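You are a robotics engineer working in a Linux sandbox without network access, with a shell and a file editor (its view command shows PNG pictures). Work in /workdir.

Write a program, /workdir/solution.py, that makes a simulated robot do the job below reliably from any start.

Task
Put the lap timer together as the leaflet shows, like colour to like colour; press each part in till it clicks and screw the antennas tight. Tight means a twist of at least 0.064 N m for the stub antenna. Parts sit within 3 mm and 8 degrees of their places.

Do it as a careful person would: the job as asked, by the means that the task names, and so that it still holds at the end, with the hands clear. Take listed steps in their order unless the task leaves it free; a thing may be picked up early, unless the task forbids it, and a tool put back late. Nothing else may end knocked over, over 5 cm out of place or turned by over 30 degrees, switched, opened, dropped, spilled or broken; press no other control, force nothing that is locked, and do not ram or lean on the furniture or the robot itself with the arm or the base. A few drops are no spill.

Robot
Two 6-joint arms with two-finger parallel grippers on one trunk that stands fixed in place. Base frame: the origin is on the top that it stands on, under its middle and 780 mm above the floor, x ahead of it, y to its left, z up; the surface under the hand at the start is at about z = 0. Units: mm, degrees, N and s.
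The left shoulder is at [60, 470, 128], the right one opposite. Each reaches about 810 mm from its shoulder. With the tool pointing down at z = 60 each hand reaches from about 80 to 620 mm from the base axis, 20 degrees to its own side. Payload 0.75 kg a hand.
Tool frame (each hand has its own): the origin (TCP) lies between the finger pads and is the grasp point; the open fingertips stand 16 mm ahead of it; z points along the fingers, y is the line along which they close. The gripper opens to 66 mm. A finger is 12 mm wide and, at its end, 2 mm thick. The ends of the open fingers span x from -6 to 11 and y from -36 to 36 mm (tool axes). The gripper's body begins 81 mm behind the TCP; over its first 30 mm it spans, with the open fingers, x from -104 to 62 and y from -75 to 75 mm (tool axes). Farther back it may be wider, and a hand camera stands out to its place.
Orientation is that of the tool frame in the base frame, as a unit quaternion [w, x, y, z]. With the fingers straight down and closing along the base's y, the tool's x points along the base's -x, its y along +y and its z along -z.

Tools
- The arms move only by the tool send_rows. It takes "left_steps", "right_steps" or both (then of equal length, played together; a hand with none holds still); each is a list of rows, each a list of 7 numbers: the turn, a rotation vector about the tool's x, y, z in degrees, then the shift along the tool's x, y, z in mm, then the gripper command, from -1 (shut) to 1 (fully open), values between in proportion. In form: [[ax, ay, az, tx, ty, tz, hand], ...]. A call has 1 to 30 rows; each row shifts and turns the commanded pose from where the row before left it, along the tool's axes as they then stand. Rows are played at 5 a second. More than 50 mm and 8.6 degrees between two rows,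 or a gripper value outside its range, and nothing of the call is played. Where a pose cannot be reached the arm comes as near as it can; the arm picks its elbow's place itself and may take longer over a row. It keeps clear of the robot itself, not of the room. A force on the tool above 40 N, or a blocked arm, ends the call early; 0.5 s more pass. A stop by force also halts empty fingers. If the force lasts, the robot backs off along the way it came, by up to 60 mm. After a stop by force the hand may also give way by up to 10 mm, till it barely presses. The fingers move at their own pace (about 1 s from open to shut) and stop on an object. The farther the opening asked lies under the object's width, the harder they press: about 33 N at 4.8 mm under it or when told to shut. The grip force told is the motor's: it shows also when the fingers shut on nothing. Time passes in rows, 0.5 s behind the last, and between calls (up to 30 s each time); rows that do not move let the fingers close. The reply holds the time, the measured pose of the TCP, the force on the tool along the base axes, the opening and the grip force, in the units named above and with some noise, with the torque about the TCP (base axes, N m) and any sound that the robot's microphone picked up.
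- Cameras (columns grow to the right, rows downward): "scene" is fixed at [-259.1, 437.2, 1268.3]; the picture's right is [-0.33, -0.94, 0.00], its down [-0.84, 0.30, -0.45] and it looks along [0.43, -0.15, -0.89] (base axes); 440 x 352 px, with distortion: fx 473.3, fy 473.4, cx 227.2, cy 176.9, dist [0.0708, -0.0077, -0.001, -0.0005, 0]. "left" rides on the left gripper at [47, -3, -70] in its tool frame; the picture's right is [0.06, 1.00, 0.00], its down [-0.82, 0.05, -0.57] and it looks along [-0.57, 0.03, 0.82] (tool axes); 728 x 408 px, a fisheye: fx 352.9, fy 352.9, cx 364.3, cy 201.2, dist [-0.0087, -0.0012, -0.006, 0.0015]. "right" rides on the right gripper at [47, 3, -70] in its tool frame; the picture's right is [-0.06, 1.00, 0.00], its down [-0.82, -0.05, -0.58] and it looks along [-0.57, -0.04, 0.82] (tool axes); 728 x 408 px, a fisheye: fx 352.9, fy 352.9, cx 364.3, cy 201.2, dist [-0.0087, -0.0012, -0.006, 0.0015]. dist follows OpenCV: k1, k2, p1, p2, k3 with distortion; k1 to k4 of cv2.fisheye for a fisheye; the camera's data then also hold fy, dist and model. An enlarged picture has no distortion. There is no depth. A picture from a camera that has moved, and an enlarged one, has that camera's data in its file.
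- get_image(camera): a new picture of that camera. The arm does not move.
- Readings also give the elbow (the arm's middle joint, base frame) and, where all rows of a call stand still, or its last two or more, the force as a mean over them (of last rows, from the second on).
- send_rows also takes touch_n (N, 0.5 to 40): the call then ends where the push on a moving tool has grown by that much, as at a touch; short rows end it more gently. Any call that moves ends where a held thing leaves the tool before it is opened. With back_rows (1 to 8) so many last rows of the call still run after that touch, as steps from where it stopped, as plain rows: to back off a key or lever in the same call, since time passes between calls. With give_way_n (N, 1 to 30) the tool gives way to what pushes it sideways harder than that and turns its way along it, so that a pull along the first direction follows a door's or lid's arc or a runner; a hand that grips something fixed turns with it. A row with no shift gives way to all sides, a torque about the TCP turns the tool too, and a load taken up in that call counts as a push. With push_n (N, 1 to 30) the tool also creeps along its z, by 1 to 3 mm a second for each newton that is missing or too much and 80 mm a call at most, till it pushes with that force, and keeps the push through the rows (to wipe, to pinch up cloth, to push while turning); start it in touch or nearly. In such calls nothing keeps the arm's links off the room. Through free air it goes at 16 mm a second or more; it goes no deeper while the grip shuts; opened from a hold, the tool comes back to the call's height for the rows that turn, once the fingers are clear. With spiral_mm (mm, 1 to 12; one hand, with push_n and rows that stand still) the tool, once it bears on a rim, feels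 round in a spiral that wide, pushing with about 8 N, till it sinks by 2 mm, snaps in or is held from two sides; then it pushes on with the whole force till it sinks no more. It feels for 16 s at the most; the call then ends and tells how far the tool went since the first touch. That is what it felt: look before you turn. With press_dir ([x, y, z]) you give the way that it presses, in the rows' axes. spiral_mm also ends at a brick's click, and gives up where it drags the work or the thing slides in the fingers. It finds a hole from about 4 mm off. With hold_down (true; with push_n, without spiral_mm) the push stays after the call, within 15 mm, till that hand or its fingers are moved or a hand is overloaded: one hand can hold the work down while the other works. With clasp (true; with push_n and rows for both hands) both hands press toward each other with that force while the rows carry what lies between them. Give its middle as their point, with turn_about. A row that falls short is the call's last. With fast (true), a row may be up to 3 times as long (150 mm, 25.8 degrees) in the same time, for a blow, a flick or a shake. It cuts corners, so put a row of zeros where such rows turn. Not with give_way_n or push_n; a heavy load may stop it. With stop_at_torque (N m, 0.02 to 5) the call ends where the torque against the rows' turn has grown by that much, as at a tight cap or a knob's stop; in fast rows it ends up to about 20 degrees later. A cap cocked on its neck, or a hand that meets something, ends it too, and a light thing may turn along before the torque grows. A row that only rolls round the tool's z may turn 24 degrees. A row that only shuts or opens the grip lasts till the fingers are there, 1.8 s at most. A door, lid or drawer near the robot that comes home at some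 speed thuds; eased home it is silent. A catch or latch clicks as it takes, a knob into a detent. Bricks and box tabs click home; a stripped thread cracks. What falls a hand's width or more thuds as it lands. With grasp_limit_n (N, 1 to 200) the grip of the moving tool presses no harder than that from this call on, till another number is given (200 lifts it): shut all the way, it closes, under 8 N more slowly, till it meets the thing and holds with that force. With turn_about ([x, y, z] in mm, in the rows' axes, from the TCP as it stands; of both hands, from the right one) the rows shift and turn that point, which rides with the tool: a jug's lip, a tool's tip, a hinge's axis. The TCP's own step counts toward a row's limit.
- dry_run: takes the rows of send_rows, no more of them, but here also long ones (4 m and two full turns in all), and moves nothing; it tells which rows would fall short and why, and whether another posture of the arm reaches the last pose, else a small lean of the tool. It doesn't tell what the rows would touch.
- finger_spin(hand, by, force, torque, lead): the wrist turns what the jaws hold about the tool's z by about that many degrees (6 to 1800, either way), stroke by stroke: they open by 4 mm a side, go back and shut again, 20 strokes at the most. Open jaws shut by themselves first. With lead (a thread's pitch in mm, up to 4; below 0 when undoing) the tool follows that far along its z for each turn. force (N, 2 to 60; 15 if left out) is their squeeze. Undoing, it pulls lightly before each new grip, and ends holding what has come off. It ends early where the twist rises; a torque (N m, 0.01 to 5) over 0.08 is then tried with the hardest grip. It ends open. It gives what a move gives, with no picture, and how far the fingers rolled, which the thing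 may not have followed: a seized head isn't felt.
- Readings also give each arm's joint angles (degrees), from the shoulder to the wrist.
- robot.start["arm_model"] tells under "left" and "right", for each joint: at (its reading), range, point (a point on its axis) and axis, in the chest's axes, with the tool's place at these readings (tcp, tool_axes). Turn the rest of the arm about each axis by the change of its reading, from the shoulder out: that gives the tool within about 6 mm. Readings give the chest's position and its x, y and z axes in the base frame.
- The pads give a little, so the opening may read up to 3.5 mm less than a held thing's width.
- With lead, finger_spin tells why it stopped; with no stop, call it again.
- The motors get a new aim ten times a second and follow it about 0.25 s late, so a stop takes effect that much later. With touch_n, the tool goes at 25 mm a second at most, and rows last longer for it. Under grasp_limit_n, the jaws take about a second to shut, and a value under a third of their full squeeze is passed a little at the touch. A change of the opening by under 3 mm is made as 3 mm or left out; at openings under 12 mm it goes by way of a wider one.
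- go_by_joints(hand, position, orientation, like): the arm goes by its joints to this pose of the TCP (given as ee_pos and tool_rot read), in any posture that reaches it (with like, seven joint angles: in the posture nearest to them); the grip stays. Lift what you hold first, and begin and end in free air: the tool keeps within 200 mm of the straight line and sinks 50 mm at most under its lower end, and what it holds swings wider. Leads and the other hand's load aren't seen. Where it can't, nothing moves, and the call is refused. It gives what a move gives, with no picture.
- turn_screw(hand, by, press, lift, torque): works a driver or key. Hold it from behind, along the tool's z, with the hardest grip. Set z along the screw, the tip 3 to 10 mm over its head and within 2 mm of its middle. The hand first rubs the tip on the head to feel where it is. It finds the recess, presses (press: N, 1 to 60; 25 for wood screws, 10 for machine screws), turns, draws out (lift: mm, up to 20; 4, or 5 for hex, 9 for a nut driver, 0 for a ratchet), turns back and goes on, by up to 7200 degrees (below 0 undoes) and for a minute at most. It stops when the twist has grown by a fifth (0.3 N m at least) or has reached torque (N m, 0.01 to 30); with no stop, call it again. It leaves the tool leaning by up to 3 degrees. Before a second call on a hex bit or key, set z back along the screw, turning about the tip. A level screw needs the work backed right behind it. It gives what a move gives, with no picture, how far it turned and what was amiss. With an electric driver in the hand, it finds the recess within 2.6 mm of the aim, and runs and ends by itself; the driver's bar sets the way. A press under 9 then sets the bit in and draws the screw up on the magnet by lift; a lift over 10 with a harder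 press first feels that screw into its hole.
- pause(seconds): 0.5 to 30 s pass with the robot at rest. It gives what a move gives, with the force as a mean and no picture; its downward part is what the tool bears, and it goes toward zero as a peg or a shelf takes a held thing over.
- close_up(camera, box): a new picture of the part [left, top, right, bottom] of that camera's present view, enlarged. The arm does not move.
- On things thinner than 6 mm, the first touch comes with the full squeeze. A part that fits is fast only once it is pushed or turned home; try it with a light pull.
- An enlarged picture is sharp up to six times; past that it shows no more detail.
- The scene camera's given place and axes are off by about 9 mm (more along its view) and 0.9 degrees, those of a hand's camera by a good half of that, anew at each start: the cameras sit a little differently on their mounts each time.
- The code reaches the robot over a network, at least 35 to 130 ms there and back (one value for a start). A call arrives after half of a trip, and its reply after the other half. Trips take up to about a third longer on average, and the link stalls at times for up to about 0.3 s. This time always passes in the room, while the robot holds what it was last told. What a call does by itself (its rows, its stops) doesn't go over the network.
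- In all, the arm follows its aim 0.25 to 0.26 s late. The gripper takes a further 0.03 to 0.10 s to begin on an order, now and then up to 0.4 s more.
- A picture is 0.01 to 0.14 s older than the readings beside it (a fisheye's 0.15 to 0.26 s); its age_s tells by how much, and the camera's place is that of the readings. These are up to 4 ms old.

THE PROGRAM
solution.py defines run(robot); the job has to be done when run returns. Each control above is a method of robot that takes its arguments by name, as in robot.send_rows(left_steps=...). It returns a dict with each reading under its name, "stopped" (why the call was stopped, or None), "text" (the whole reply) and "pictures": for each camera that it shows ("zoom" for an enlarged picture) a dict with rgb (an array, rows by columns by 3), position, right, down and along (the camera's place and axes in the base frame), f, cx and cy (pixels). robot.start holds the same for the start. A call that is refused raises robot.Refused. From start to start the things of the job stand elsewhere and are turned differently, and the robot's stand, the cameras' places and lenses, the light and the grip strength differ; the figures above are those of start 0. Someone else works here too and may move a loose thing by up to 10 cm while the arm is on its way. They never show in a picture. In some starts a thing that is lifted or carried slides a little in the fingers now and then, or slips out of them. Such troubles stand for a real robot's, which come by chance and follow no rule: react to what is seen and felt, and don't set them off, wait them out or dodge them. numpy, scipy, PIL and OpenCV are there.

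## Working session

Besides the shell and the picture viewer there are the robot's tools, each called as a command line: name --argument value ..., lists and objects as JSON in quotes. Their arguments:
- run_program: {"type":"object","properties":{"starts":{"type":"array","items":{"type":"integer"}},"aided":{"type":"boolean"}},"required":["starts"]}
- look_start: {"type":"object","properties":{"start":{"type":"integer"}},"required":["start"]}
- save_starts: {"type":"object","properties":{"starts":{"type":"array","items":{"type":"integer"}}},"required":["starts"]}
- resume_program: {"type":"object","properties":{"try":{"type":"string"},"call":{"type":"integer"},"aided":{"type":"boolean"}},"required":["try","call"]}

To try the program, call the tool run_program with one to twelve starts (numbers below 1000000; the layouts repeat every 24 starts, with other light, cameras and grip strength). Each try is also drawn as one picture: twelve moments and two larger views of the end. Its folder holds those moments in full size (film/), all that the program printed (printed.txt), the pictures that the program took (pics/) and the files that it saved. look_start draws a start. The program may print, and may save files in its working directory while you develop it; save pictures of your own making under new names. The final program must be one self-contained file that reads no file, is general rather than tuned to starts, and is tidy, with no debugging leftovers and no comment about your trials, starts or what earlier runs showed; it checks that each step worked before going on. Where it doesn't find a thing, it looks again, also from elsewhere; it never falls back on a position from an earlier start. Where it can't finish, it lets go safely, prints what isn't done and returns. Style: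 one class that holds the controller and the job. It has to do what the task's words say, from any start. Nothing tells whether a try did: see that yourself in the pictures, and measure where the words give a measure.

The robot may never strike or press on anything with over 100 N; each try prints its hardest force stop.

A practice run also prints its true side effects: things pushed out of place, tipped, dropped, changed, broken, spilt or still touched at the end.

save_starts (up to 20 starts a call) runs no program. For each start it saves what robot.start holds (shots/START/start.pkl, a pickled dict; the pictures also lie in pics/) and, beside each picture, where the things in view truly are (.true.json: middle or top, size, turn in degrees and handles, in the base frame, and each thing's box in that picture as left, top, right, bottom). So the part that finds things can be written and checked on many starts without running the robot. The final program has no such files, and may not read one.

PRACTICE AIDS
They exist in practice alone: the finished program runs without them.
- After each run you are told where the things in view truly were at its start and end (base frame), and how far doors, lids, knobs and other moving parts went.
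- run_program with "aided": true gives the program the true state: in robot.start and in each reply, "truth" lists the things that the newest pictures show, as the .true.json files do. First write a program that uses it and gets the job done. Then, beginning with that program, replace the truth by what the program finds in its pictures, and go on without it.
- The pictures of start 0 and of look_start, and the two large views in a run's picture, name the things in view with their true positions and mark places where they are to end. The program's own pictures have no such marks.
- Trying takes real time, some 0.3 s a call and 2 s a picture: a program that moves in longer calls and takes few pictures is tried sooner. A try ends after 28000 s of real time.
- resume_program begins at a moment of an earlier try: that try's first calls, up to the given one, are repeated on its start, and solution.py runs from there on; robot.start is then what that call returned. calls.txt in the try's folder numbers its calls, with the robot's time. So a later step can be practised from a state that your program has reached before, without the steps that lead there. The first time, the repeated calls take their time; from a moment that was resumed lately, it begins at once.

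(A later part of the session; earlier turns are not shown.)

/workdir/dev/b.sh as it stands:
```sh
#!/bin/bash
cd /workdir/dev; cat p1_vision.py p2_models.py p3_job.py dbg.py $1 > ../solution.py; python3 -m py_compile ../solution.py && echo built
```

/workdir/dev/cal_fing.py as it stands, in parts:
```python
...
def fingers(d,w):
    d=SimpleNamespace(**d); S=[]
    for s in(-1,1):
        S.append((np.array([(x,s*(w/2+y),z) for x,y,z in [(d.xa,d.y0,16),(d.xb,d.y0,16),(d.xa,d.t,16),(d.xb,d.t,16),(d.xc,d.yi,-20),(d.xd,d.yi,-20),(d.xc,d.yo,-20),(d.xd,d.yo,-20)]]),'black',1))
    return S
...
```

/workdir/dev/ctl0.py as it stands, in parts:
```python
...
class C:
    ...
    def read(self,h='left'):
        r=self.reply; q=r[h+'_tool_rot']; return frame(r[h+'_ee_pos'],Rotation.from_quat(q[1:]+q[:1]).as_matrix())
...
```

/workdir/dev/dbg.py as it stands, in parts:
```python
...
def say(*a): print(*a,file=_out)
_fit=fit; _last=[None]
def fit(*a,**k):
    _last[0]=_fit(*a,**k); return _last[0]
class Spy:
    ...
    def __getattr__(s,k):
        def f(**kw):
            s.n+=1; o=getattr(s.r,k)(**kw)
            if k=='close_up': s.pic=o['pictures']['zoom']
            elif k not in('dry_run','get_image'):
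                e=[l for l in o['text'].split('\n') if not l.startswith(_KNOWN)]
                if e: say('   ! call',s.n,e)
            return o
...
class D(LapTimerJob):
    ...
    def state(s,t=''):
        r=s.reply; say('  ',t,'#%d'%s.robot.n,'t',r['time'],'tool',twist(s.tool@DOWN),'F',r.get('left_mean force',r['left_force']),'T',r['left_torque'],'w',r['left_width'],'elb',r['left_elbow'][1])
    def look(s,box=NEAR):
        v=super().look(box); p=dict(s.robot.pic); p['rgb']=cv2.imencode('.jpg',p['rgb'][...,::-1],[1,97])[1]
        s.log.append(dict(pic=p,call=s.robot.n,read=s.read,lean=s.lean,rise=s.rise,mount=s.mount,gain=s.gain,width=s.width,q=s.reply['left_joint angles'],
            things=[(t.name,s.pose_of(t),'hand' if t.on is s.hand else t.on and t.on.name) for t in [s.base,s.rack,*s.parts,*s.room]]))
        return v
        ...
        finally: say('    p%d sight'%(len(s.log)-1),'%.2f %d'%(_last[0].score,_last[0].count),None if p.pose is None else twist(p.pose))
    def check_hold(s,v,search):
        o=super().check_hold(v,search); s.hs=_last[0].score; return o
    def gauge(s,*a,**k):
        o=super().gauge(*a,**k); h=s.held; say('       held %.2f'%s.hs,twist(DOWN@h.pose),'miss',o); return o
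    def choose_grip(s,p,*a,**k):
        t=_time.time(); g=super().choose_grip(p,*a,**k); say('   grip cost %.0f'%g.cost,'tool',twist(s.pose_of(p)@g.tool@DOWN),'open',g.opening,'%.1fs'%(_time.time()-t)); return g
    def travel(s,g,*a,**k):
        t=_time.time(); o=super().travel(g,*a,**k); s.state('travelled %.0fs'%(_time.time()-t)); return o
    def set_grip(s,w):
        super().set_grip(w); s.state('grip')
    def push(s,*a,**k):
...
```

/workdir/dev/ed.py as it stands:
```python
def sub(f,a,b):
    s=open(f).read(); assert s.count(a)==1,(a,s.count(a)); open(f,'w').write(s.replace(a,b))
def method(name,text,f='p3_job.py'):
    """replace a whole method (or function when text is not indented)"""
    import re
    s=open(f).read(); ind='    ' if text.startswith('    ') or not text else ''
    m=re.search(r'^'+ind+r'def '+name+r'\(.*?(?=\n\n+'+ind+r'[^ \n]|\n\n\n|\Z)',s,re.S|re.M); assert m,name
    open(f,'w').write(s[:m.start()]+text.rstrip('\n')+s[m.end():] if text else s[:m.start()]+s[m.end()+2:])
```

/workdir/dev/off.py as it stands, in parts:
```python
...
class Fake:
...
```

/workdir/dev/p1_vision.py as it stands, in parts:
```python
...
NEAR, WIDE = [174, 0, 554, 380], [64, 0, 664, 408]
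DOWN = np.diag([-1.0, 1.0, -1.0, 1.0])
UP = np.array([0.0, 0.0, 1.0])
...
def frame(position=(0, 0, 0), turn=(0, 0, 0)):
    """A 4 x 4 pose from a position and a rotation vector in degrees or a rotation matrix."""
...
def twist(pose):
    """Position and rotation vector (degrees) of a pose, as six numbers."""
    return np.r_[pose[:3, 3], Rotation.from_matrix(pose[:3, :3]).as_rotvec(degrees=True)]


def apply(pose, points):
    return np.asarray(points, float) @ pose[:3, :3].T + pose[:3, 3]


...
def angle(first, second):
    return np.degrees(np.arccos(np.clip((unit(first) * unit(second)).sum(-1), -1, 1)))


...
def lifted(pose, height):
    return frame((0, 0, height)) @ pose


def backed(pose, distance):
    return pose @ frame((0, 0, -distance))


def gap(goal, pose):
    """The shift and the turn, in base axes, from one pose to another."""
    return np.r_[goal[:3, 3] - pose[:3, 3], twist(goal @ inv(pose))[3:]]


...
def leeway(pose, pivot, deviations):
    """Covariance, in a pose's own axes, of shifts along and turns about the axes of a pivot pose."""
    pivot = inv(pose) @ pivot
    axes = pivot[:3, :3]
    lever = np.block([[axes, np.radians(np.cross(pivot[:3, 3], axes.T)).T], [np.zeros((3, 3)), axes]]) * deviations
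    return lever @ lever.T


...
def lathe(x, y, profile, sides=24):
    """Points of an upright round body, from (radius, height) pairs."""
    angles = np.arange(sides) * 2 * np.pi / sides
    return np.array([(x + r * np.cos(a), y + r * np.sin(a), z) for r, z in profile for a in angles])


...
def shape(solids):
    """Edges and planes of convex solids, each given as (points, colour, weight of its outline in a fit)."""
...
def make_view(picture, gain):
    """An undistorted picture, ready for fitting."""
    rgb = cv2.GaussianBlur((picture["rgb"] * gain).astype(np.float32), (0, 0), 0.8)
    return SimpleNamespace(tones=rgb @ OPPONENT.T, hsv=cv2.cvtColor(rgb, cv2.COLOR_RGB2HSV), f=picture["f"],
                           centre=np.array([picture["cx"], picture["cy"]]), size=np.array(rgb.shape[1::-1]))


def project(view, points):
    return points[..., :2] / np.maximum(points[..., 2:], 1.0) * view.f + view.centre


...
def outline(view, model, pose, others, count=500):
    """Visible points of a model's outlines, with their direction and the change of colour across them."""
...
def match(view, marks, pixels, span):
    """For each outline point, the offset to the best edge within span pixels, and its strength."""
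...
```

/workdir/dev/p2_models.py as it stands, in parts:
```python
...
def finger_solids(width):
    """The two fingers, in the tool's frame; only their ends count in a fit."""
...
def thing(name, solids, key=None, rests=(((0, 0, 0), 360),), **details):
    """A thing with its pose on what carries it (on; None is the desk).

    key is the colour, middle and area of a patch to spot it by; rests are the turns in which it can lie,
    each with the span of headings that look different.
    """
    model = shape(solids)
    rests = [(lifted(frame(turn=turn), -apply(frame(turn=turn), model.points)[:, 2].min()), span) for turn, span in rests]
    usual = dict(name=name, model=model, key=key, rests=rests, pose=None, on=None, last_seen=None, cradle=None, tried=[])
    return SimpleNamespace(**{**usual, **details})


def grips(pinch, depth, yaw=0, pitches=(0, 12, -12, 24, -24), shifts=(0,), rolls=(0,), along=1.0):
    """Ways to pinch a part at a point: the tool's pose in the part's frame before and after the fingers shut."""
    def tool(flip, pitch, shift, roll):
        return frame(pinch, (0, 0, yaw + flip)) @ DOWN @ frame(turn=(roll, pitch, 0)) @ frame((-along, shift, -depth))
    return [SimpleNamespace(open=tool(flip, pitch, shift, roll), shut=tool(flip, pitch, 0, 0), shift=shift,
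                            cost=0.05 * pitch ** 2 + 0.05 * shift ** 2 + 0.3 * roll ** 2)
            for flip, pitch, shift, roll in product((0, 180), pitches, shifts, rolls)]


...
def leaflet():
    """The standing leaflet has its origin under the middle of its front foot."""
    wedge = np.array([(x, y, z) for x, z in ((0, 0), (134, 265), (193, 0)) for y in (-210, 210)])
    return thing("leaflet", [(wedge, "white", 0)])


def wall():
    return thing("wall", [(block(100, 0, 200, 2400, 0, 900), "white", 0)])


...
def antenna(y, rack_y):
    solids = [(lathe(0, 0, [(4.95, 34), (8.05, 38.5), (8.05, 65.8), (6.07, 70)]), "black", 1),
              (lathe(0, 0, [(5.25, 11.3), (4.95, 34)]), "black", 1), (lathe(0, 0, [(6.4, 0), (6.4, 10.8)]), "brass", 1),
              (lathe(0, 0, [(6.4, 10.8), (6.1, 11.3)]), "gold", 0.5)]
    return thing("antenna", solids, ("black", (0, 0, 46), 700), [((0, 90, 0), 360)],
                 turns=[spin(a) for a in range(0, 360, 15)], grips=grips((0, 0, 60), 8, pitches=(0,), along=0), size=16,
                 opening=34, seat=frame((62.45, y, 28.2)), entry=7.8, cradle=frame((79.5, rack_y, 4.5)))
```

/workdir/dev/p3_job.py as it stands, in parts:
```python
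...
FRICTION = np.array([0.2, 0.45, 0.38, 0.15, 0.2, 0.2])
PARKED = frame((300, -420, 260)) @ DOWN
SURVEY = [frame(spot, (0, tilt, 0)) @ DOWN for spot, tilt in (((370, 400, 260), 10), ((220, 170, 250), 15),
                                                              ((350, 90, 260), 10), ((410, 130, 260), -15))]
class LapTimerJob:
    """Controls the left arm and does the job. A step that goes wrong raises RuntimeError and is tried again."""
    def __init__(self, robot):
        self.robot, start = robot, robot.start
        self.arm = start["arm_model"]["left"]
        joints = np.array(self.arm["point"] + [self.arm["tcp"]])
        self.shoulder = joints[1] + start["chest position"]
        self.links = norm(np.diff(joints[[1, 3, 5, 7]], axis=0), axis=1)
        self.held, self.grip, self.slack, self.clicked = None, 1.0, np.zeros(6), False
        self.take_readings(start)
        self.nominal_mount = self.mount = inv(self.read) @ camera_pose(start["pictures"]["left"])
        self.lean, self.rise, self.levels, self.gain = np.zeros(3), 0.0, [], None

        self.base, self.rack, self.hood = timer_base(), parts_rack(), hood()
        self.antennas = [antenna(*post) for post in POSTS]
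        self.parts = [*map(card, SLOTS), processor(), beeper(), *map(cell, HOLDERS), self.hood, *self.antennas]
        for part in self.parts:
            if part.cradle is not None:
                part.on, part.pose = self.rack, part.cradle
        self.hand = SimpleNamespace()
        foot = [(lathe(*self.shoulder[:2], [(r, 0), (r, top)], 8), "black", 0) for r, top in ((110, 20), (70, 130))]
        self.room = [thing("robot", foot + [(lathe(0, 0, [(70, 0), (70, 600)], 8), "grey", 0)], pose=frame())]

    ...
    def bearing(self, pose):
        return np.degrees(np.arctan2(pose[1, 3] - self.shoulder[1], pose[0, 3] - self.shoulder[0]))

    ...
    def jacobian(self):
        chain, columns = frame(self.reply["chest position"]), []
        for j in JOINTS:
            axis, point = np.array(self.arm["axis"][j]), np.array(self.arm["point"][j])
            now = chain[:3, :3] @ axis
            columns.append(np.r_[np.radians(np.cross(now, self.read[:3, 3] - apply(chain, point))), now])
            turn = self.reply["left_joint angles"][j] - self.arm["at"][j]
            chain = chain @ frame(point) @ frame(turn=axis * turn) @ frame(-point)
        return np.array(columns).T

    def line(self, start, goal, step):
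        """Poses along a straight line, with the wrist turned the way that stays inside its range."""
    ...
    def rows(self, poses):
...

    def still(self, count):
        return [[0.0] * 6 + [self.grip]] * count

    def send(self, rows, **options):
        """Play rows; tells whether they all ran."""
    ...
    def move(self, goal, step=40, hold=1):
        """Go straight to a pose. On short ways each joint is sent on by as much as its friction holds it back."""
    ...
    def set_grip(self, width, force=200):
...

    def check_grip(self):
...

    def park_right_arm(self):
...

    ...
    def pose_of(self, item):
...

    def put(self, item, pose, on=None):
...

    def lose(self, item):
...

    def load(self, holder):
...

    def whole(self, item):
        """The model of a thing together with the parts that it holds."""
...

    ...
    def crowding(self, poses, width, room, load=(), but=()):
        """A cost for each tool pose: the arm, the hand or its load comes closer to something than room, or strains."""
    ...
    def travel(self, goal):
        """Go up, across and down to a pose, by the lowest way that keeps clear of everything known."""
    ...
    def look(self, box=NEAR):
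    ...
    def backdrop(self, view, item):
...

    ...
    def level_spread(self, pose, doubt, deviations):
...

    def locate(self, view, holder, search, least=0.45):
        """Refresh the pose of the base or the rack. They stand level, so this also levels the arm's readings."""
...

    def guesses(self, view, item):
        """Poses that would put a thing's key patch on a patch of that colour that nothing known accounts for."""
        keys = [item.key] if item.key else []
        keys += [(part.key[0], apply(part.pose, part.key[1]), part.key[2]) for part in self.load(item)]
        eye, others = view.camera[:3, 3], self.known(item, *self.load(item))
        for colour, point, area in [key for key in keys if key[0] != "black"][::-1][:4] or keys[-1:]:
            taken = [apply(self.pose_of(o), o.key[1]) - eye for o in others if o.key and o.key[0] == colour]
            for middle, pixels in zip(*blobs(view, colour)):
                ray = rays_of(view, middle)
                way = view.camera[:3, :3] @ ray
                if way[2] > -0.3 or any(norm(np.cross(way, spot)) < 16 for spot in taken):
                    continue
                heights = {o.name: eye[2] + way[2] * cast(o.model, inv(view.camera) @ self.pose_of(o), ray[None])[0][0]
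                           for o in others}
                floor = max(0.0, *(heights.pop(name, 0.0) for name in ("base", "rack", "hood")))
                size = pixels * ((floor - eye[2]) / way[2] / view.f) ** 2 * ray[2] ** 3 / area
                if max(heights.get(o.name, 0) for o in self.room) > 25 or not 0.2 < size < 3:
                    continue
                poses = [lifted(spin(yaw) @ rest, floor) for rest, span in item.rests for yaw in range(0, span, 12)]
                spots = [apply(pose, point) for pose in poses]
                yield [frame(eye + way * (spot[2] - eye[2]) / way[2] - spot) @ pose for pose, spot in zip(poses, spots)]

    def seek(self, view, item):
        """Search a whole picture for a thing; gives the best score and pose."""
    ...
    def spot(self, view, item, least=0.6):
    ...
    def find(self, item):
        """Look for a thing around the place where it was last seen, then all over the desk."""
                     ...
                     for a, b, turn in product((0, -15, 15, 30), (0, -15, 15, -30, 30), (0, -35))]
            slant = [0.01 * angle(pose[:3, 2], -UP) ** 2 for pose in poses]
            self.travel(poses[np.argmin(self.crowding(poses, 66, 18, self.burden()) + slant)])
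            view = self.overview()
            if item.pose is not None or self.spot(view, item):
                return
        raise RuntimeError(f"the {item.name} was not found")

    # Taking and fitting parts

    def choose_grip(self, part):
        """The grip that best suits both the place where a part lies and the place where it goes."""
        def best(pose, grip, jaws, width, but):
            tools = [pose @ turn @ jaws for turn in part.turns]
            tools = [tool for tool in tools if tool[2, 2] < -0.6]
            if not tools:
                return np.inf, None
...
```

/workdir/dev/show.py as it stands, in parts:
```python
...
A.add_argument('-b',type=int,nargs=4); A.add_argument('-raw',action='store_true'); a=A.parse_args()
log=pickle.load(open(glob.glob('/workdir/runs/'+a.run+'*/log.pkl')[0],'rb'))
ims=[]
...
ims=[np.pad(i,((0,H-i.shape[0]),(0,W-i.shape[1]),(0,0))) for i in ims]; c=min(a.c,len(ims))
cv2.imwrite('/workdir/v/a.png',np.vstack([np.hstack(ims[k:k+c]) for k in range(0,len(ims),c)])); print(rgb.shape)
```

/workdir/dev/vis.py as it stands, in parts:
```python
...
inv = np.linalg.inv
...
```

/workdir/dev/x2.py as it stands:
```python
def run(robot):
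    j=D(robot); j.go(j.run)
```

```bash
cd /workdir/dev; cat >> off.py <<'E'
_logs={}
def getlog(run):
    if run not in _logs: _logs[run]=pickle.load(open(glob.glob('/workdir/runs/'+run+'*/log.pkl')[0],'rb'))
    return _logs[run]
def restore(run,i,state=None):
    """job, view, rgb as they were at look i (things as believed at look `state`)"""
    log=getlog(run); l=log[i]; j=LapTimerJob(Fake(0,[]))
    j.read,j.lean,j.rise,j.mount,j.gain,j.width=l['read'],l['lean'],l['rise'],l['mount'],l['gain'],l['width']
    j.levels=[(j.read[:3,3],j.lean,j.rise)]; j.reply=dict(j.reply); j.reply['left_joint angles']=l['q']
    T=log[i if state is None else state]['things']; items=[j.base,j.rack,*j.parts,*j.room]
    if len(T)>len(items): j.room+=[wall(),leaflet()]; items=[j.base,j.rack,*j.parts,*j.room]
    for it,(n,p,on) in zip(items,T):
        on=dict(hand=j.hand,base=j.base,rack=j.rack).get(on)
        j.put(it,p,on if p is not None else None)
    rgb=np.ascontiguousarray(cv2.imdecode(l['pic']['rgb'],1)[...,::-1]); v=make_view(dict(l['pic'],rgb=rgb),j.gain)
    v.camera,v.fingers=j.tool@j.mount,shape(finger_solids(j.width)); return j,v,rgb
def draw(j,v,rgb,items,box=None,s=1,gain=1.3,label=''):
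    x,y,w,h=box or (0,0,*v.size)
    im=cv2.resize(cv2.convertScaleAbs(rgb[y:y+h,x:x+w,::-1],alpha=gain),None,fx=s,fy=s,interpolation=cv2.INTER_CUBIC if s>=1 else cv2.INTER_AREA)
    for it in items:
        p=inv(v.camera)@j.pose_of(it); m=outline(v,j.whole(it),p,j.backdrop(v,it)); px=project(v,apply(p,m.points))
        if not len(px): continue
        o,st=match(v,m,px,2)
        for q,good in zip((px-(x,y)+0.5)*s-0.5,(st>0.5)&(abs(o)<1.5)): cv2.circle(im,(int(q[0]*8),int(q[1]*8)),6,(255,255,0) if good else (255,0,255),-1,cv2.LINE_AA,3)
    cv2.putText(im,label,(3,14),0,0.5,(0,255,255),1); return im
def sheet(ims,c=2):
    H=max(i.shape[0] for i in ims); W=max(i.shape[1] for i in ims); c=min(c,len(ims)); ims=list(ims)
    while len(ims)%c: ims.append(ims[0]*0)
    ims=[np.pad(i,((0,H-i.shape[0]),(0,W-i.shape[1]),(0,0))) for i in ims]
    cv2.imwrite('/workdir/v/a.png',np.vstack([np.hstack(ims[k:k+c]) for k in range(0,len(ims),c)]))
E
cat > t6.py <<'E'
from off import *
ims=[]
for i in (59,66):
    j,v,rgb=restore('019_start22',i); j.locate(v,j.base,30,0.2); ims.append(draw(j,v,rgb,[j.base],s=1,label='p%d'%i))
sheet(ims)
E
python3 t6.py
```

```text
(no output)
```

View /workdir/v/a.png

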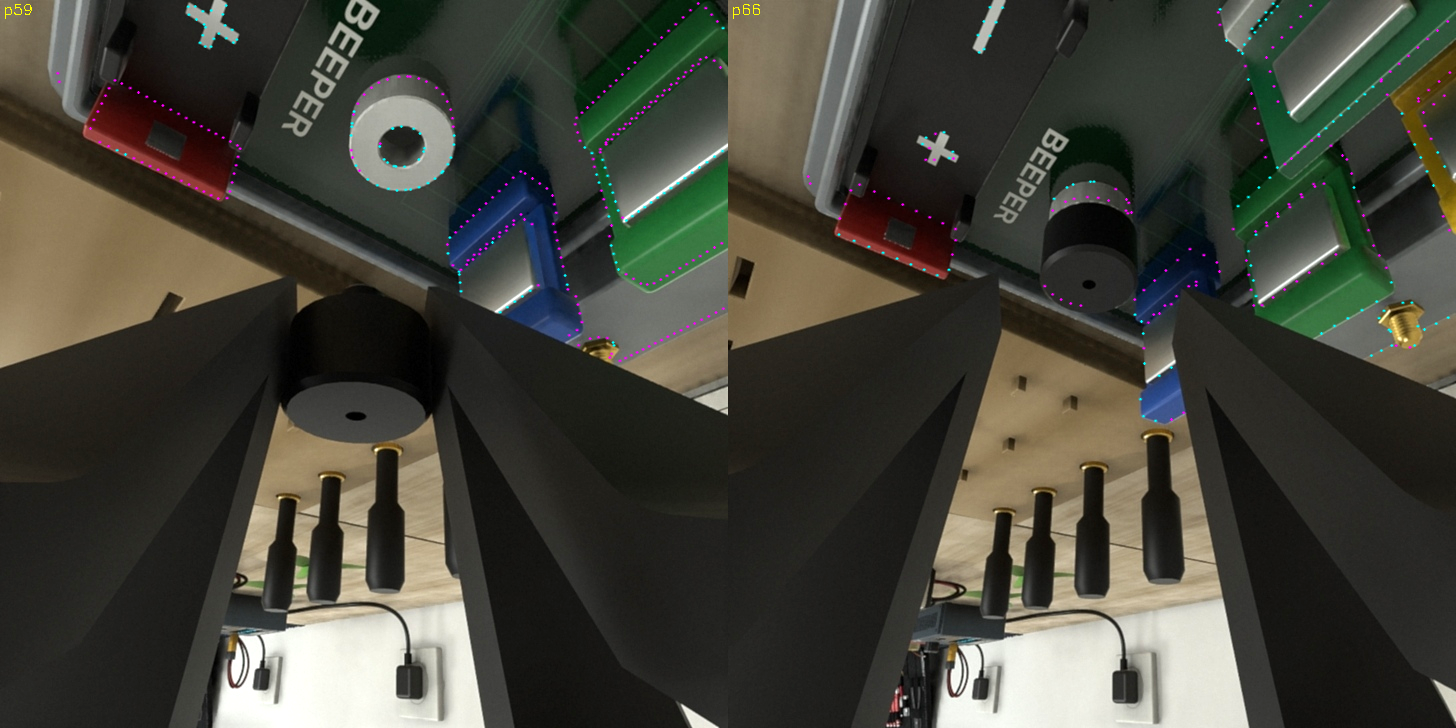

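```bash
cd /workdir/runs; cat 019_start22/printed.txt | cut -c1-600 | head; ls 019_start22/pics | head -5; ls 019_start22/pics | wc -l; ls 012_start3 012_start3/pics | head -20
```

```text
Trouble: the base is not where it was.
Trouble: the beeper is not where it was.
Trouble: the beeper was not found.
Trouble: the beeper was not found.
Trouble: the beeper was not found.
000_left.json
000_left.png
000_right.json
000_right.png
000_scene.json
204
012_start3:
calls.txt
film
film.png
log.pkl
p000.png
p001.png
p002.png
p003.png
p004.png
p005.png
p006.png
p007.png
p008.png
p009.png
p010.png
p011.png
p012.png
p013.png
p014.png
```

```bash
cd /workdir/dev; cat > t6.py <<'E'
from off import *
ims=[]
for r,i in (('019_start22',13),('019_start22',33),('019_start22',49)):
    j,v,rgb=restore(r,i); j.locate(v,j.base,30,0.2); ims.append(draw(j,v,rgb,[j.base],box=(60,0,600,480),s=0.85,label='p%d'%i))
sheet(ims,3)
E
python3 t6.py
```

```text
(no output)
```

View /workdir/v/a.png

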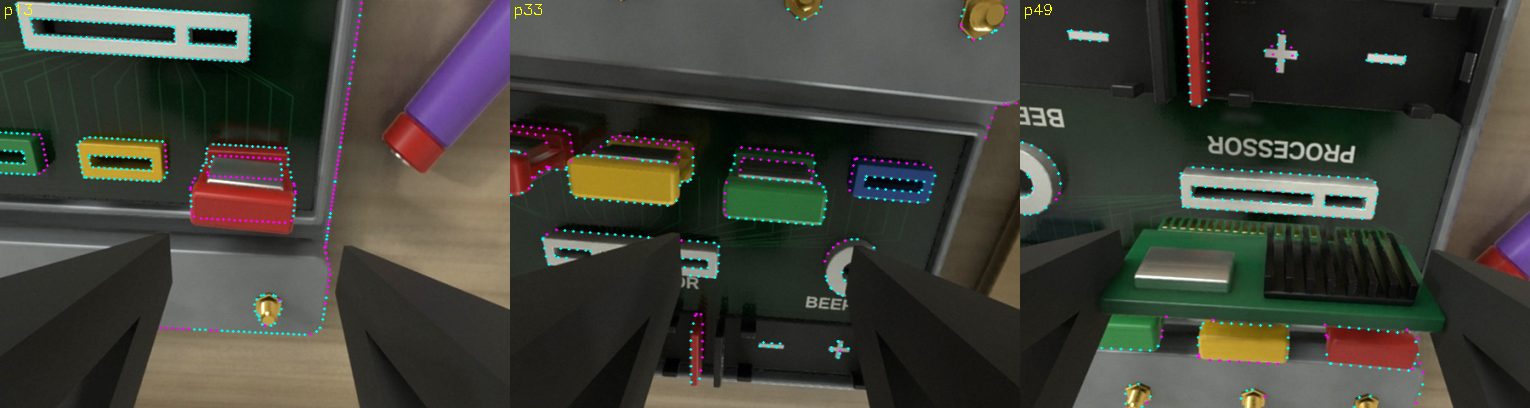

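```bash
cd /workdir/dev; cp p3_job.py p3_v1.py; python3 - <<'E'
s=open('p3_job.py').read()
head=s[:s.index("    # Taking and fitting parts")]
tail='''    # Taking parts

    def strain(self, part, tools, width):
        """A cost for each tool pose at a part or its place: lack of room there and on the way in, and slant."""
        slant = angle(np.array(tools)[:, :3, 2], -UP)
        costs = [self.crowding([backed(tool, back) for tool in tools], width, 5, but=[part]) for back in (0, 45)]
        return costs[0] + 0.3 * costs[1] + 0.03 * slant ** 2 + np.where(slant > 56, np.inf, 0)

    def choose_grip(self, part):
        """The grip that best suits both the place where a part lies and the place where it goes."""
        pose, choices = self.pose_of(part), []
        for grip in part.grips:
            opening = min(66, part.opening + 2 * abs(grip.shift))
            tools = [pose @ turn @ grip.open for turn in part.turns]
            costs = self.strain(part, tools, opening) + [60 * sum(norm(gap(t, old)) < 15 for old in part.tried) for t in tools]
            placing = self.strain(part, [self.base.pose @ part.seat @ turn @ grip.shut for turn in part.turns], part.size + 5)
            tool = inv(pose) @ tools[costs.argmin()]
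            choices.append(SimpleNamespace(cost=costs.min() + placing.min() + grip.cost, opening=opening, open=tool,
                                           shut=tool @ inv(grip.open) @ grip.shut))
        best = min(choices, key=lambda choice: choice.cost)
        if np.isinf(best.cost):
            self.lose(part)
            raise RuntimeError(f"the {part.name} lies so that it cannot be gripped")
        return best

    def sight(self, part, search):
        """Take a close look at a part that is about to be gripped."""
        view, deviations = self.look(), (10, 10, 4, 4, 4, 8)
        if part.on is not None:
            self.confirm(view, part.on, search)
            deviations, search = (1.5, 1.5, 1, 0.7, 0.7, 2), 0
        pose = self.pose_of(part)
        spread = leeway(pose, frame(apply(pose, part.key[1])), deviations)
        found = fit(view, part.model, inv(view.camera) @ pose, spread, self.backdrop(view, part), search)
        if found.score < 0.45:
            self.lose(part)
            raise RuntimeError(f"the {part.name} is not where it was")
        self.put(part, view.camera @ found.pose, part.on)

    def reach_round(self, part, grip):
        """Bring the open fingers round a part, by sight; gives the shift and turn that they are still off by."""
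        for back in (24, 5, 0, 0, 0):
            self.move(backed(self.pose_of(part) @ grip, back), 12)
            if back != 5:
                self.sight(part, 20)
            miss = twist(inv(self.tool) @ self.pose_of(part) @ grip)
            if back == 0 and norm(miss[:3]) < 1.2:
                break
        part.tried.append(self.pose_of(part) @ grip)
        if norm(miss[:3]) > 3.5:
            raise RuntimeError(f"the hand did not get to the {part.name}")
        return miss

    def pick(self, part):
        grip = self.choose_grip(part)
        self.grip = grip.opening / 33 - 1
        self.travel(backed(self.pose_of(part) @ grip.open, 55 if part.on else 85))
        if part.on is None:
            self.lose(part)
            if not self.spot(self.look(), part, 0.55):
                raise RuntimeError(f"the {part.name} is not where it was")
            grip = self.choose_grip(part)
            self.grip = grip.opening / 33 - 1
            self.travel(backed(part.pose @ grip.open, 55))
        self.sight(part, 70)
        miss = self.reach_round(part, grip.open)
        self.set_grip(0)
        if abs(self.width + 1.3 - part.size) > 3:
            self.set_grip(grip.opening)
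            raise RuntimeError(f"the fingers missed the {part.name}")
        self.hold = frame((miss[0], 0, miss[2]), (0, miss[4], 0)) @ inv(grip.shut)
        self.put(part, self.tool @ self.hold, self.hand)
        self.move(lifted(self.tool, 25), 8, 0)

    def check_hold(self, view):
        """Measure how the part sits in the fingers. A slide is believed where it fits the picture clearly better."""
        def refit(pose, deviations, search):
            return fit(view, part.model, inv(self.mount) @ pose, leeway(pose, PINCH, deviations), others, search)

        part, others, loose = self.held, self.backdrop(view, self.held), (2, 0.7, 2, 1.5, 5, 2)
        found, slid = refit(self.hold, (0.5, 0.3, 0.5, 0.6, 0.7, 0.6), 0), [refit(self.hold, loose, 25)]
        if max(found.score, slid[0].score) < 0.5:
            slid += [refit(PINCH @ frame((0, 0, drop), (0, swing, 0)) @ inv(PINCH) @ self.hold, loose, 25)
                     for swing, drop in product(range(-90, 91, 15), (-5, 0, 6))]
        best = max(slid, key=lambda result: result.score * min(1.0, result.count / 120))
        if best.score > max(0.45, found.score + 0.12):
            found, self.hold = best, self.mount @ best.pose
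        part.pose = self.mount @ found.pose
        return found.score > 0.35

    def let_go(self, part):
        self.set_grip(part.size + 6)
        self.move(backed(self.tool, 20), 8, 0)
        self.move(backed(self.tool, 30))

    def set_down(self):
        """Lay the held part on a free spot of the desk."""
        part = self.held
        radius = norm(apply(inv(PINCH) @ part.pose, part.model.points), axis=1).max()
        ring = np.vstack([lathe(0, 0, [(r, 10)], 12) for r in np.linspace(0, radius + 10, 4)])
        tools = [frame((x, y, 30)) @ DOWN for x, y in product(range(190, 420, 20), range(60, 560, 20))]
        costs = self.crowding(tools, 66, 10, ring) + [0.01 * norm(gap(tool, self.tool)[:2]) for tool in tools]
        self.travel(lifted(tools[costs.argmin()], min(radius, 70)))
        self.send(self.rows(self.line(self.read, lifted(self.read, 19 - self.tool[2, 3]), 6)), touch_n=4)
        self.lose(part)
        self.let_go(part)

    # Fitting parts

    def gauge(self, place, search):
        """Look at the held part and the base together; gives the part's offset from its place."""
        part = self.held
        view = self.look(WIDE if part is self.hood else NEAR)
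        self.confirm(view, self.base, search)
        if not self.check_hold(view):
            self.set_down()
            raise RuntimeError(f"the {part.name} has shifted in the fingers")
        return self.pose_of(part)[:3, 3] - (self.base.pose @ place)[:3, 3]

    def line_up(self, part):
        """Bring the held part to just above its seat; gives that place, turned as the part will sit in it."""
        def goal(height):
            return lifted(self.base.pose @ place @ inv(part.pose), part.entry + height)

        places = [part.seat @ turn for turn in part.turns]
        costs = self.strain(part, [self.base.pose @ place @ inv(part.pose) for place in places], part.size + 5)
        if costs.min() > 2000:
            self.set_down()
            raise RuntimeError(f"the {part.name} cannot be fitted as it is held")
        place = places[costs.argmin()]
        self.travel(goal(30))
        self.gauge(place, 50)
        for height in (12, 4, 2, 2, 2, 2):
            hold = self.hold
            self.move(goal(height), 10)
            miss = self.gauge(place, 0)
            if miss[2] < part.entry + 3 and norm(miss[:2]) < 0.8 and self.hold is hold:
                break
        if norm(miss[:2]) > 2.5:
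            raise RuntimeError(f"the {part.name} did not get to its place")
        return place

    def push(self, force, **options):
        self.send(self.still(10), push_n=force, press_dir=(-UP @ self.tool[:3, :3]).tolist(), **options)
        self.check_grip()

    def check_seat(self, part):
        """Look at a part that the hand has left on the base; gives how far it is from its seat."""
        view = self.look(WIDE if part is self.hood else NEAR)
        self.locate(view, self.base, 20)
        pose = self.pose_of(part)
        spread = leeway(pose, pose, (0.4, 0.4, 1, 2, 2, 2))
        found = fit(view, part.model, inv(view.camera) @ pose, spread, self.backdrop(view, part), 12)
        if found.score > 0.5:
            self.put(part, view.camera @ found.pose, self.base)
        return norm(part.pose[:3, 3] - part.seat[:3, 3])

    def press_in(self, part):
        place = self.line_up(part)
        self.clicked = False
        self.push(part.push, spiral_mm=3)
        if not self.clicked:
            miss = self.gauge(place, 15)
            if miss[2] < part.entry - 3 and norm(miss[:2]) < 2.5:
                self.push(30)
        if not self.clicked:
            self.move(lifted(self.tool, part.entry + 10), 5)
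            raise RuntimeError(f"the {part.name} did not click")
        self.put(part, self.base.pose @ place, self.base)
        part.done = True
        self.let_go(part)
        self.check_seat(part)

    def set_on_post(self, part):
        """Set an antenna on its post and start it on the thread."""
        place = self.line_up(part)
        self.move(lifted(self.base.pose @ place @ inv(part.pose), part.entry - 3.5), 3)
        if self.gauge(place, 0)[2] < part.entry - 2:
            self.push(4)
        else:
            self.push(8, spiral_mm=2)
        miss = self.gauge(place, 10)
        if miss[2] > part.entry - 2 or norm(miss[:2]) > 2:
            self.move(lifted(self.tool, 15), 5)
            raise RuntimeError("the antenna missed its post")
        turn = [*(-8 * part.pose[:3, 2]).tolist(), 0.0, 0.0, 0.0, self.grip]
        self.send([turn] * 6, turn_about=part.pose[:3, 3].tolist(), stop_at_torque=0.06)
        self.put(part, lifted(self.base.pose @ place, 2.5), self.base)
        self.let_go(part)

    def roll(self, degrees, step, **options):
        """Turn the hand about its own axis; gives how far it turned."""
        count, before = int(abs(degrees) / step) + 1, self.reply["left_joint angles"][6]
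        self.send([[0.0, 0.0, degrees / count, 0.0, 0.0, 0.0, self.grip]] * count, **options)
        return before - self.reply["left_joint angles"][6]

    def stroke(self, part, span, step, force, torque):
        """Take a new grip on an antenna and turn it; gives how far, and whether the twist rose to the torque."""
        self.roll(self.reply["left_joint angles"][6] - span / 2, 23)
        self.set_grip(0, force)
        if abs(self.width + 1 - part.size) > 4:
            self.set_grip(part.opening)
            self.lose(part)
            raise RuntimeError("the antenna left its post")
        turned = self.roll(span, step, stop_at_torque=torque)
        stiff = "torque" in (self.reply["stopped"] or "")
        self.set_grip(part.size + 9)
        return turned, stiff

    def screw_tight(self, part):
        grip = inv(part.pose) @ frame(part.pose[:3, 3], (0, 0, self.bearing(self.pose_of(part)))) @ part.grips[0].shut
        self.grip = (part.size + 9) / 33 - 1
        self.travel(backed(self.pose_of(part) @ grip, 40))
        self.sight(part, 30)
        self.reach_round(part, grip)
        total, tight = 0, False
        while not tight and total < 2000:
            turned, stiff = self.stroke(part, 220, 12, 18, 0.05)
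            total += turned
            tight = stiff and self.stroke(part, 40, 2, 28, 0.09)[1]
        self.put(part, self.base.pose @ part.seat, self.base)
        self.let_go(part)
        if not tight or self.check_seat(part) > 2.5:
            raise RuntimeError("the antenna did not come tight")
        part.done = True

    # The whole job

    def install(self, part):
        for holder in (self.base, part.on):
            if holder is not None and holder is not self.hand and holder.pose is None:
                self.find(holder)
        if part.pose is None:
            self.find(part)
        if part.on is not self.base:
            if self.held is not part:
                self.pick(part)
            self.set_on_post(part) if part.threaded else self.press_in(part)
        if part.threaded:
            self.screw_tight(part)

    def withdraw(self):
        if self.held:
            self.set_down()
        self.travel(SURVEY[0])

    def attempt(self, step, *arguments):
        """Try a step; where it goes wrong, say so and take the empty hand out of the way."""
        try:
            step(*arguments)
            return True
        except (RuntimeError, self.robot.Refused) as trouble:
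            print(f"Trouble: {trouble}.")
            if not self.held and self.tool[2, 3] < 150:
                self.send(self.rows(self.line(self.read, backed(self.read, 45), 12)))
            return False

    def run(self):
        self.park_right_arm()
        if any(self.attempt(self.survey) for _ in range(2)):
            for part in self.parts:
                if not any(self.attempt(self.install, part) or part.done for _ in range(6)):
                    break
        any(self.attempt(self.withdraw) for _ in range(2))
        left = [part.name for part in self.parts if not part.done]
        print("Not fitted: " + ", ".join(left) + "." if left else "The lap timer is put together.")
'''
open('p3_job.py','w').write(head+tail)
from ed import *
sub('p3_job.py','''    def guesses(self, view, item):''','''    def confirm(self, view, holder, search):
        if not self.locate(view, holder, search, 0.35):
            self.lose(holder)
            raise RuntimeError(f"the {holder.name} is not where it was")

    def guesses(self, view, item):''')
sub('p3_job.py','''PARKED =''','''PINCH = frame((0, 0, 9))
PARKED =''')
sub('p3_job.py',"self.held, self.grip, self.slack, self.clicked = None, 1.0, np.zeros(6), False","self.held, self.hold, self.grip, self.slack, self.clicked = None, None, 1.0, np.zeros(6), False")
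sub('p2_models.py',"last_seen=None, cradle=None, tried=[])","last_seen=None, cradle=None, tried=[],\n                 threaded=False, done=False)")
sub('p2_models.py',"pitches=(0, 12, -12, 24, -24)","pitches=(0, 12, -12, 24, -24)")
sub('p2_models.py',"opening=34, seat=frame((62.45, y, 28.2)), entry=7.8,","opening=34, seat=frame((62.45, y, 28.2)), entry=7.8, threaded=True,")
sub('dbg.py','''    def check_hold(s,v,search):
        o=super().check_hold(v,search); s.hs=_last[0].score; return o''','''    def check_hold(s,v):
        h=s.hold; del _all[:]; o=super().check_hold(v); s.hs=' '.join('%.2f'%f.score for f in _all[:2])+(' multi %.2f'%max(f.score for f in _all) if len(_all)>2 else '')+(' SLID' if s.hold is not h else '')
        if not o: say('       held',s.hs,'FAILED')
        return o
    def check_seat(s,p):
        o=super().check_seat(p); say('    seat %.2f %d'%(_last[0].score,_last[0].count),twist(p.pose),'off %.1f'%o); return o
    def stroke(s,*a):
        o=super().stroke(*a); say('    stroke',a[1:],'%.0f'%o[0],o[1],'w',s.sw,'T',s.st,twist(s.tool@DOWN)[:5]); return o
    def roll(s,*a,**k):
        o=super().roll(*a,**k); s.st=s.reply['left_torque']; s.sw=s.width; return o
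    def set_down(s):
        say('SET DOWN'); super().set_down()''')
sub('dbg.py',"say('       held %.2f'%s.hs,","say('       held',s.hs,")
sub('dbg.py',"_fit=fit; _last=[None]","_fit=fit; _last=[None]; _all=[]")
sub('dbg.py',"_last[0]=_fit(*a,**k); return","_last[0]=_fit(*a,**k); _all.append(_last[0]); return")
sub('dbg.py',"s.pose_of(p)@g.tool@DOWN","s.pose_of(p)@g.open@DOWN")
sub('dbg.py','''    def set_grip(s,w):
        super().set_grip(w); s.state('grip')''','''    def set_grip(s,w,force=200):
        super().set_grip(w,force)
        if w==0 and force==200: s.state('grip'); ''')
sub('dbg.py',"if e: say('   ! call',s.n,e)","if e: say('   ! call',s.n,str(e).replace('; the commanded pose is now the measured one','').replace('the left tool went since the first touch','went').replace(' (left hand)','').replace('it sank and bears again, or is held from two sides','sank'))")
sub('dbg.py',"s.log.append(dict(pic=p,","s.log.append(dict(pic=p,hold=s.hold,")
sub('off.py',"    j.levels=","    j.hold=l.get('hold'); j.levels=")
E
./b.sh x2.py; cat > t7.py <<'E'
from off import *
# scores of the base fit when the base is not where it is believed to be
rng=np.random.default_rng(0); S=[]
for r,idx in (('019_start22',(8,10,20,31,42,49,52,59,63)),('019_start3',(8,14,23,29,33))):
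  for i in idx:
    sc=[]
    for k in range(6):
        j,v,rgb=restore(r,i); a=rng.uniform(0,6.3); d=rng.uniform(25,100); p0=j.base.pose
        j.base.pose=frame((d*np.cos(a),d*np.sin(a),0))@p0
        spread=j.level_spread(j.base.pose,0.6,(15,15,0.1,0.05,0.05,5))
        f=fit(v,j.whole(j.base),inv(v.camera)@j.base.pose,spread,j.backdrop(v,j.base),50)
        sc.append('%.2f/%d'%(f.score,f.count))
    print(r,i,*sc)
E
python3 t7.py
```

```text
built
019_start22 8 0.23/419 0.24/455 0.15/159 0.12/224 0.00/164 0.64/556
019_start22 10 0.19/454 0.56/330 0.17/299 0.05/472 0.25/400 0.13/182
019_start22 20 0.02/191 0.04/328 0.04/270 0.03/324 0.08/341 0.04/275
019_start22 31 0.07/206 0.14/442 0.03/231 0.04/217 0.07/211 0.05/357
019_start22 42 0.04/218 0.05/323 0.05/289 0.01/242 0.02/214 0.05/363
019_start22 49 0.04/378 0.04/486 0.09/271 0.02/342 0.07/250 0.09/235
019_start22 52 0.02/222 0.02/296 0.09/124 0.06/413 0.12/348 0.05/284
019_start22 59 0.01/297 0.02/295 0.03/373 0.16/172 0.09/307 0.08/158
019_start22 63 0.13/91 0.10/116 0.07/351 0.08/179 0.00/262 0.04/301
019_start3 8 0.08/386 0.41/495 0.41/511 0.36/409 0.25/493 0.32/484
019_start3 14 0.23/406 0.03/371 0.32/489 0.38/391 0.11/341 0.07/222
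019_start3 23 0.24/330 0.07/461 0.24/331 0.06/277 0.15/312 0.14/388
019_start3 29 0.06/214 0.09/788 0.07/235 0.11/505 0.09/619 0.13/272
019_start3 33 0.07/310 0.12/275 0.05/224 0.09/170 0.06/319 0.16/142
```

```bash
cd /workdir/dev; python3 - <<'E'
from ed import *
method('confirm','''    def confirm(self, view, holder, search):
        """Make sure that the base or the rack stands where it stood, and refresh its pose."""
        if self.locate(view, holder, search, 0.6):
            return
        score, pose = self.seek(view, holder)
        elsewhere = score > 0.6 and norm(gap(pose, holder.pose)[:2]) > 15
        if elsewhere or not self.locate(view, holder, search, 0.35):
            self.lose(holder)
            raise RuntimeError(f"the {holder.name} is not where it was")
''')
E
./b.sh x2.py
```

```text
built
```

run_program --starts '[3,22]'

```text
start 3: the program ran to its end; ended at 391 s after 203 calls; force stops 4, the hardest at 50 N; side effects: none; picture: runs/020_start3/film.png
truly, at the start (base frame, mm): red receiver card middle [193.0, 42.0, 24.0], turned -90.0 degrees; yellow receiver card middle [193.0, 134.0, 24.0], turned -90.0 degrees; green receiver card middle [193.0, -4.0, 24.0], turned -90.0 degrees; blue receiver card middle [193.0, 88.0, 24.0], turned -90.0 degrees; processor card middle [238.0, 107.0, 24.0], turned -90.0 degrees; round beeper middle [173.0, 225.0, 11.0], turned -142.0 degrees; purple cell middle [436.0, 25.0, 9.0], turned 46.0 degrees; purple cell middle [149.0, 311.0, 9.0], turned -76.0 degrees; timer hood middle [327.0, 485.0, 32.0], turned -167.0 degrees; stub antenna middle [353.0, 134.0, 39.0], turned -90.0 degrees; stub antenna middle [353.0, 88.0, 39.0], turned -90.0 degrees; stub antenna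 middle [353.0, 42.0, 39.0], turned -90.0 degrees; stub antenna middle [353.0, -4.0, 39.0], turned -90.0 degrees; timer parts rack middle [272.0, 65.0, 10.0], turned -90.0 degrees; timer base middle [297.0, 290.0, 18.0], turned -90.0 degrees; flight battery middle [367.0, -250.0, 19.0], turned -90.0 degrees
truly, at the end (base frame, mm): red receiver card middle [309.0, 358.0, 31.0], turned -93.0 degrees; yellow receiver card middle [307.0, 322.0, 33.0], turned -93.0 degrees; green receiver card middle [394.0, 93.0, 5.0], turned 103.0 degrees; blue receiver card middle [192.0, 91.0, 24.0], turned -90.0 degrees; processor card middle [238.0, 109.0, 24.0], turned -91.0 degrees; round beeper middle [173.0, 225.0, 11.0], turned -142.0 degrees; purple cell middle [436.0, 25.0, 9.0], turned 46.0 degrees; purple cell middle [149.0, 311.0, 9.0], turned -76.0 degrees; timer hood middle [327.0, 485.0, 32.0], turned -167.0 degrees; stub antenna middle [353.0, 135.0, 39.0], turned -91.0 degrees; stub antenna middle [352.0, 89.0, 39.0], turned -91.0 degrees; stub antenna middle [352.0, 43.0, 39.0], turned -91.0 degrees; stub antenna middle [351.0, -3.0, 39.0], turned -91.0 degrees; spare motor middle [312.0, -453.0, 20.0], turned -35.0 degrees; timer leaflet middle [560.0, 374.0, 133.0], turned -94.0 degrees; spare motor middle [305.0, -497.0, 20.0], turned -110.0 degrees
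Trouble: the green card did not click.
Trouble: the green card did not click.
Trouble: the green card did not click.
Trouble: the green card did not click.
Trouble: the green card did not click.
Trouble: the green card did not click.
Not fitted: green card, blue card, processor, beeper, cell, cell, hood, antenna, antenna, antenna, antenna.

start 22: the program ran to its end; ended at 543 s after 394 calls; force stops 0; side effects: none; picture: runs/020_start22/film.png
truly, at the start (base frame, mm): red receiver card middle [261.0, 65.0, 24.0], turned -92.0 degrees; yellow receiver card middle [264.0, 157.0, 24.0], turned -92.0 degrees; green receiver card middle [259.0, 19.0, 24.0], turned -92.0 degrees; blue receiver card middle [263.0, 111.0, 24.0], turned -92.0 degrees; processor card middle [309.0, 128.0, 24.0], turned -92.0 degrees; round beeper middle [564.0, 86.0, 11.0], turned -19.0 degrees; purple cell middle [335.0, 413.0, 9.0], turned -33.0 degrees; purple cell middle [199.0, 109.0, 9.0], turned 79.0 degrees; timer hood middle [325.0, 532.0, 32.0], turned -179.0 degrees; stub antenna middle [424.0, 150.0, 39.0], turned -92.0 degrees; stub antenna middle [422.0, 104.0, 39.0], turned -92.0 degrees; stub antenna middle [420.0, 58.0, 39.0], turned -92.0 degrees; stub antenna middle [418.0, 12.0, 39.0], turned -92.0 degrees; timer parts rack middle [340.0, 85.0, 10.0], turned -92.0 degrees; timer base middle [347.0, 290.0, 18.0], turned -90.0 degrees; timer leaflet middle [595.0, 366.0, 133.0], turned -91.0 degrees
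truly, at the end (base frame, mm): red receiver card middle [364.0, 347.0, 32.0], turned -89.0 degrees; yellow receiver card middle [365.0, 309.0, 32.0], turned -89.0 degrees; green receiver card middle [364.0, 271.0, 31.0], turned 91.0 degrees; blue receiver card middle [365.0, 233.0, 31.0], turned -88.0 degrees; processor card middle [329.0, 317.0, 31.0], turned -89.0 degrees; round beeper middle [332.0, 239.0, 23.0], turned -48.0 degrees; purple cell middle [335.0, 413.0, 9.0], turned -33.0 degrees; purple cell middle [199.0, 109.0, 9.0], turned 79.0 degrees; timer hood middle [325.0, 532.0, 32.0], turned -179.0 degrees; stub antenna middle [424.0, 152.0, 39.0], turned -94.0 degrees; stub antenna middle [421.0, 106.0, 39.0], turned -94.0 degrees; stub antenna middle [419.0, 60.0, 39.0], turned -93.0 degrees; stub antenna middle [416.0, 15.0, 39.0], turned -93.0 degrees; spare motor middle [361.0, -453.0, 20.0], turned -35.0 degrees; spare motor middle [355.0, -497.0, 20.0], turned -110.0 degrees; spare arm middle [289.0, -505.0, 5.0], turned -90.0 degrees
Trouble: the red card did not click.
Trouble: the red card did not click.
Trouble: the hand did not get to the beeper.
Trouble: the beeper did not click.
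Trouble: the beeper did not click.
Trouble: the beeper did not click.
Trouble: the cell is not where it was.
Trouble: the cell is not where it was.
Trouble: the cell is not where it was.
Trouble: the cell is not where it was.
Trouble: the cell is not where it was.
Trouble: the cell is not where it was.
Not fitted: cell, cell, hood, antenna, antenna, antenna, antenna.
```

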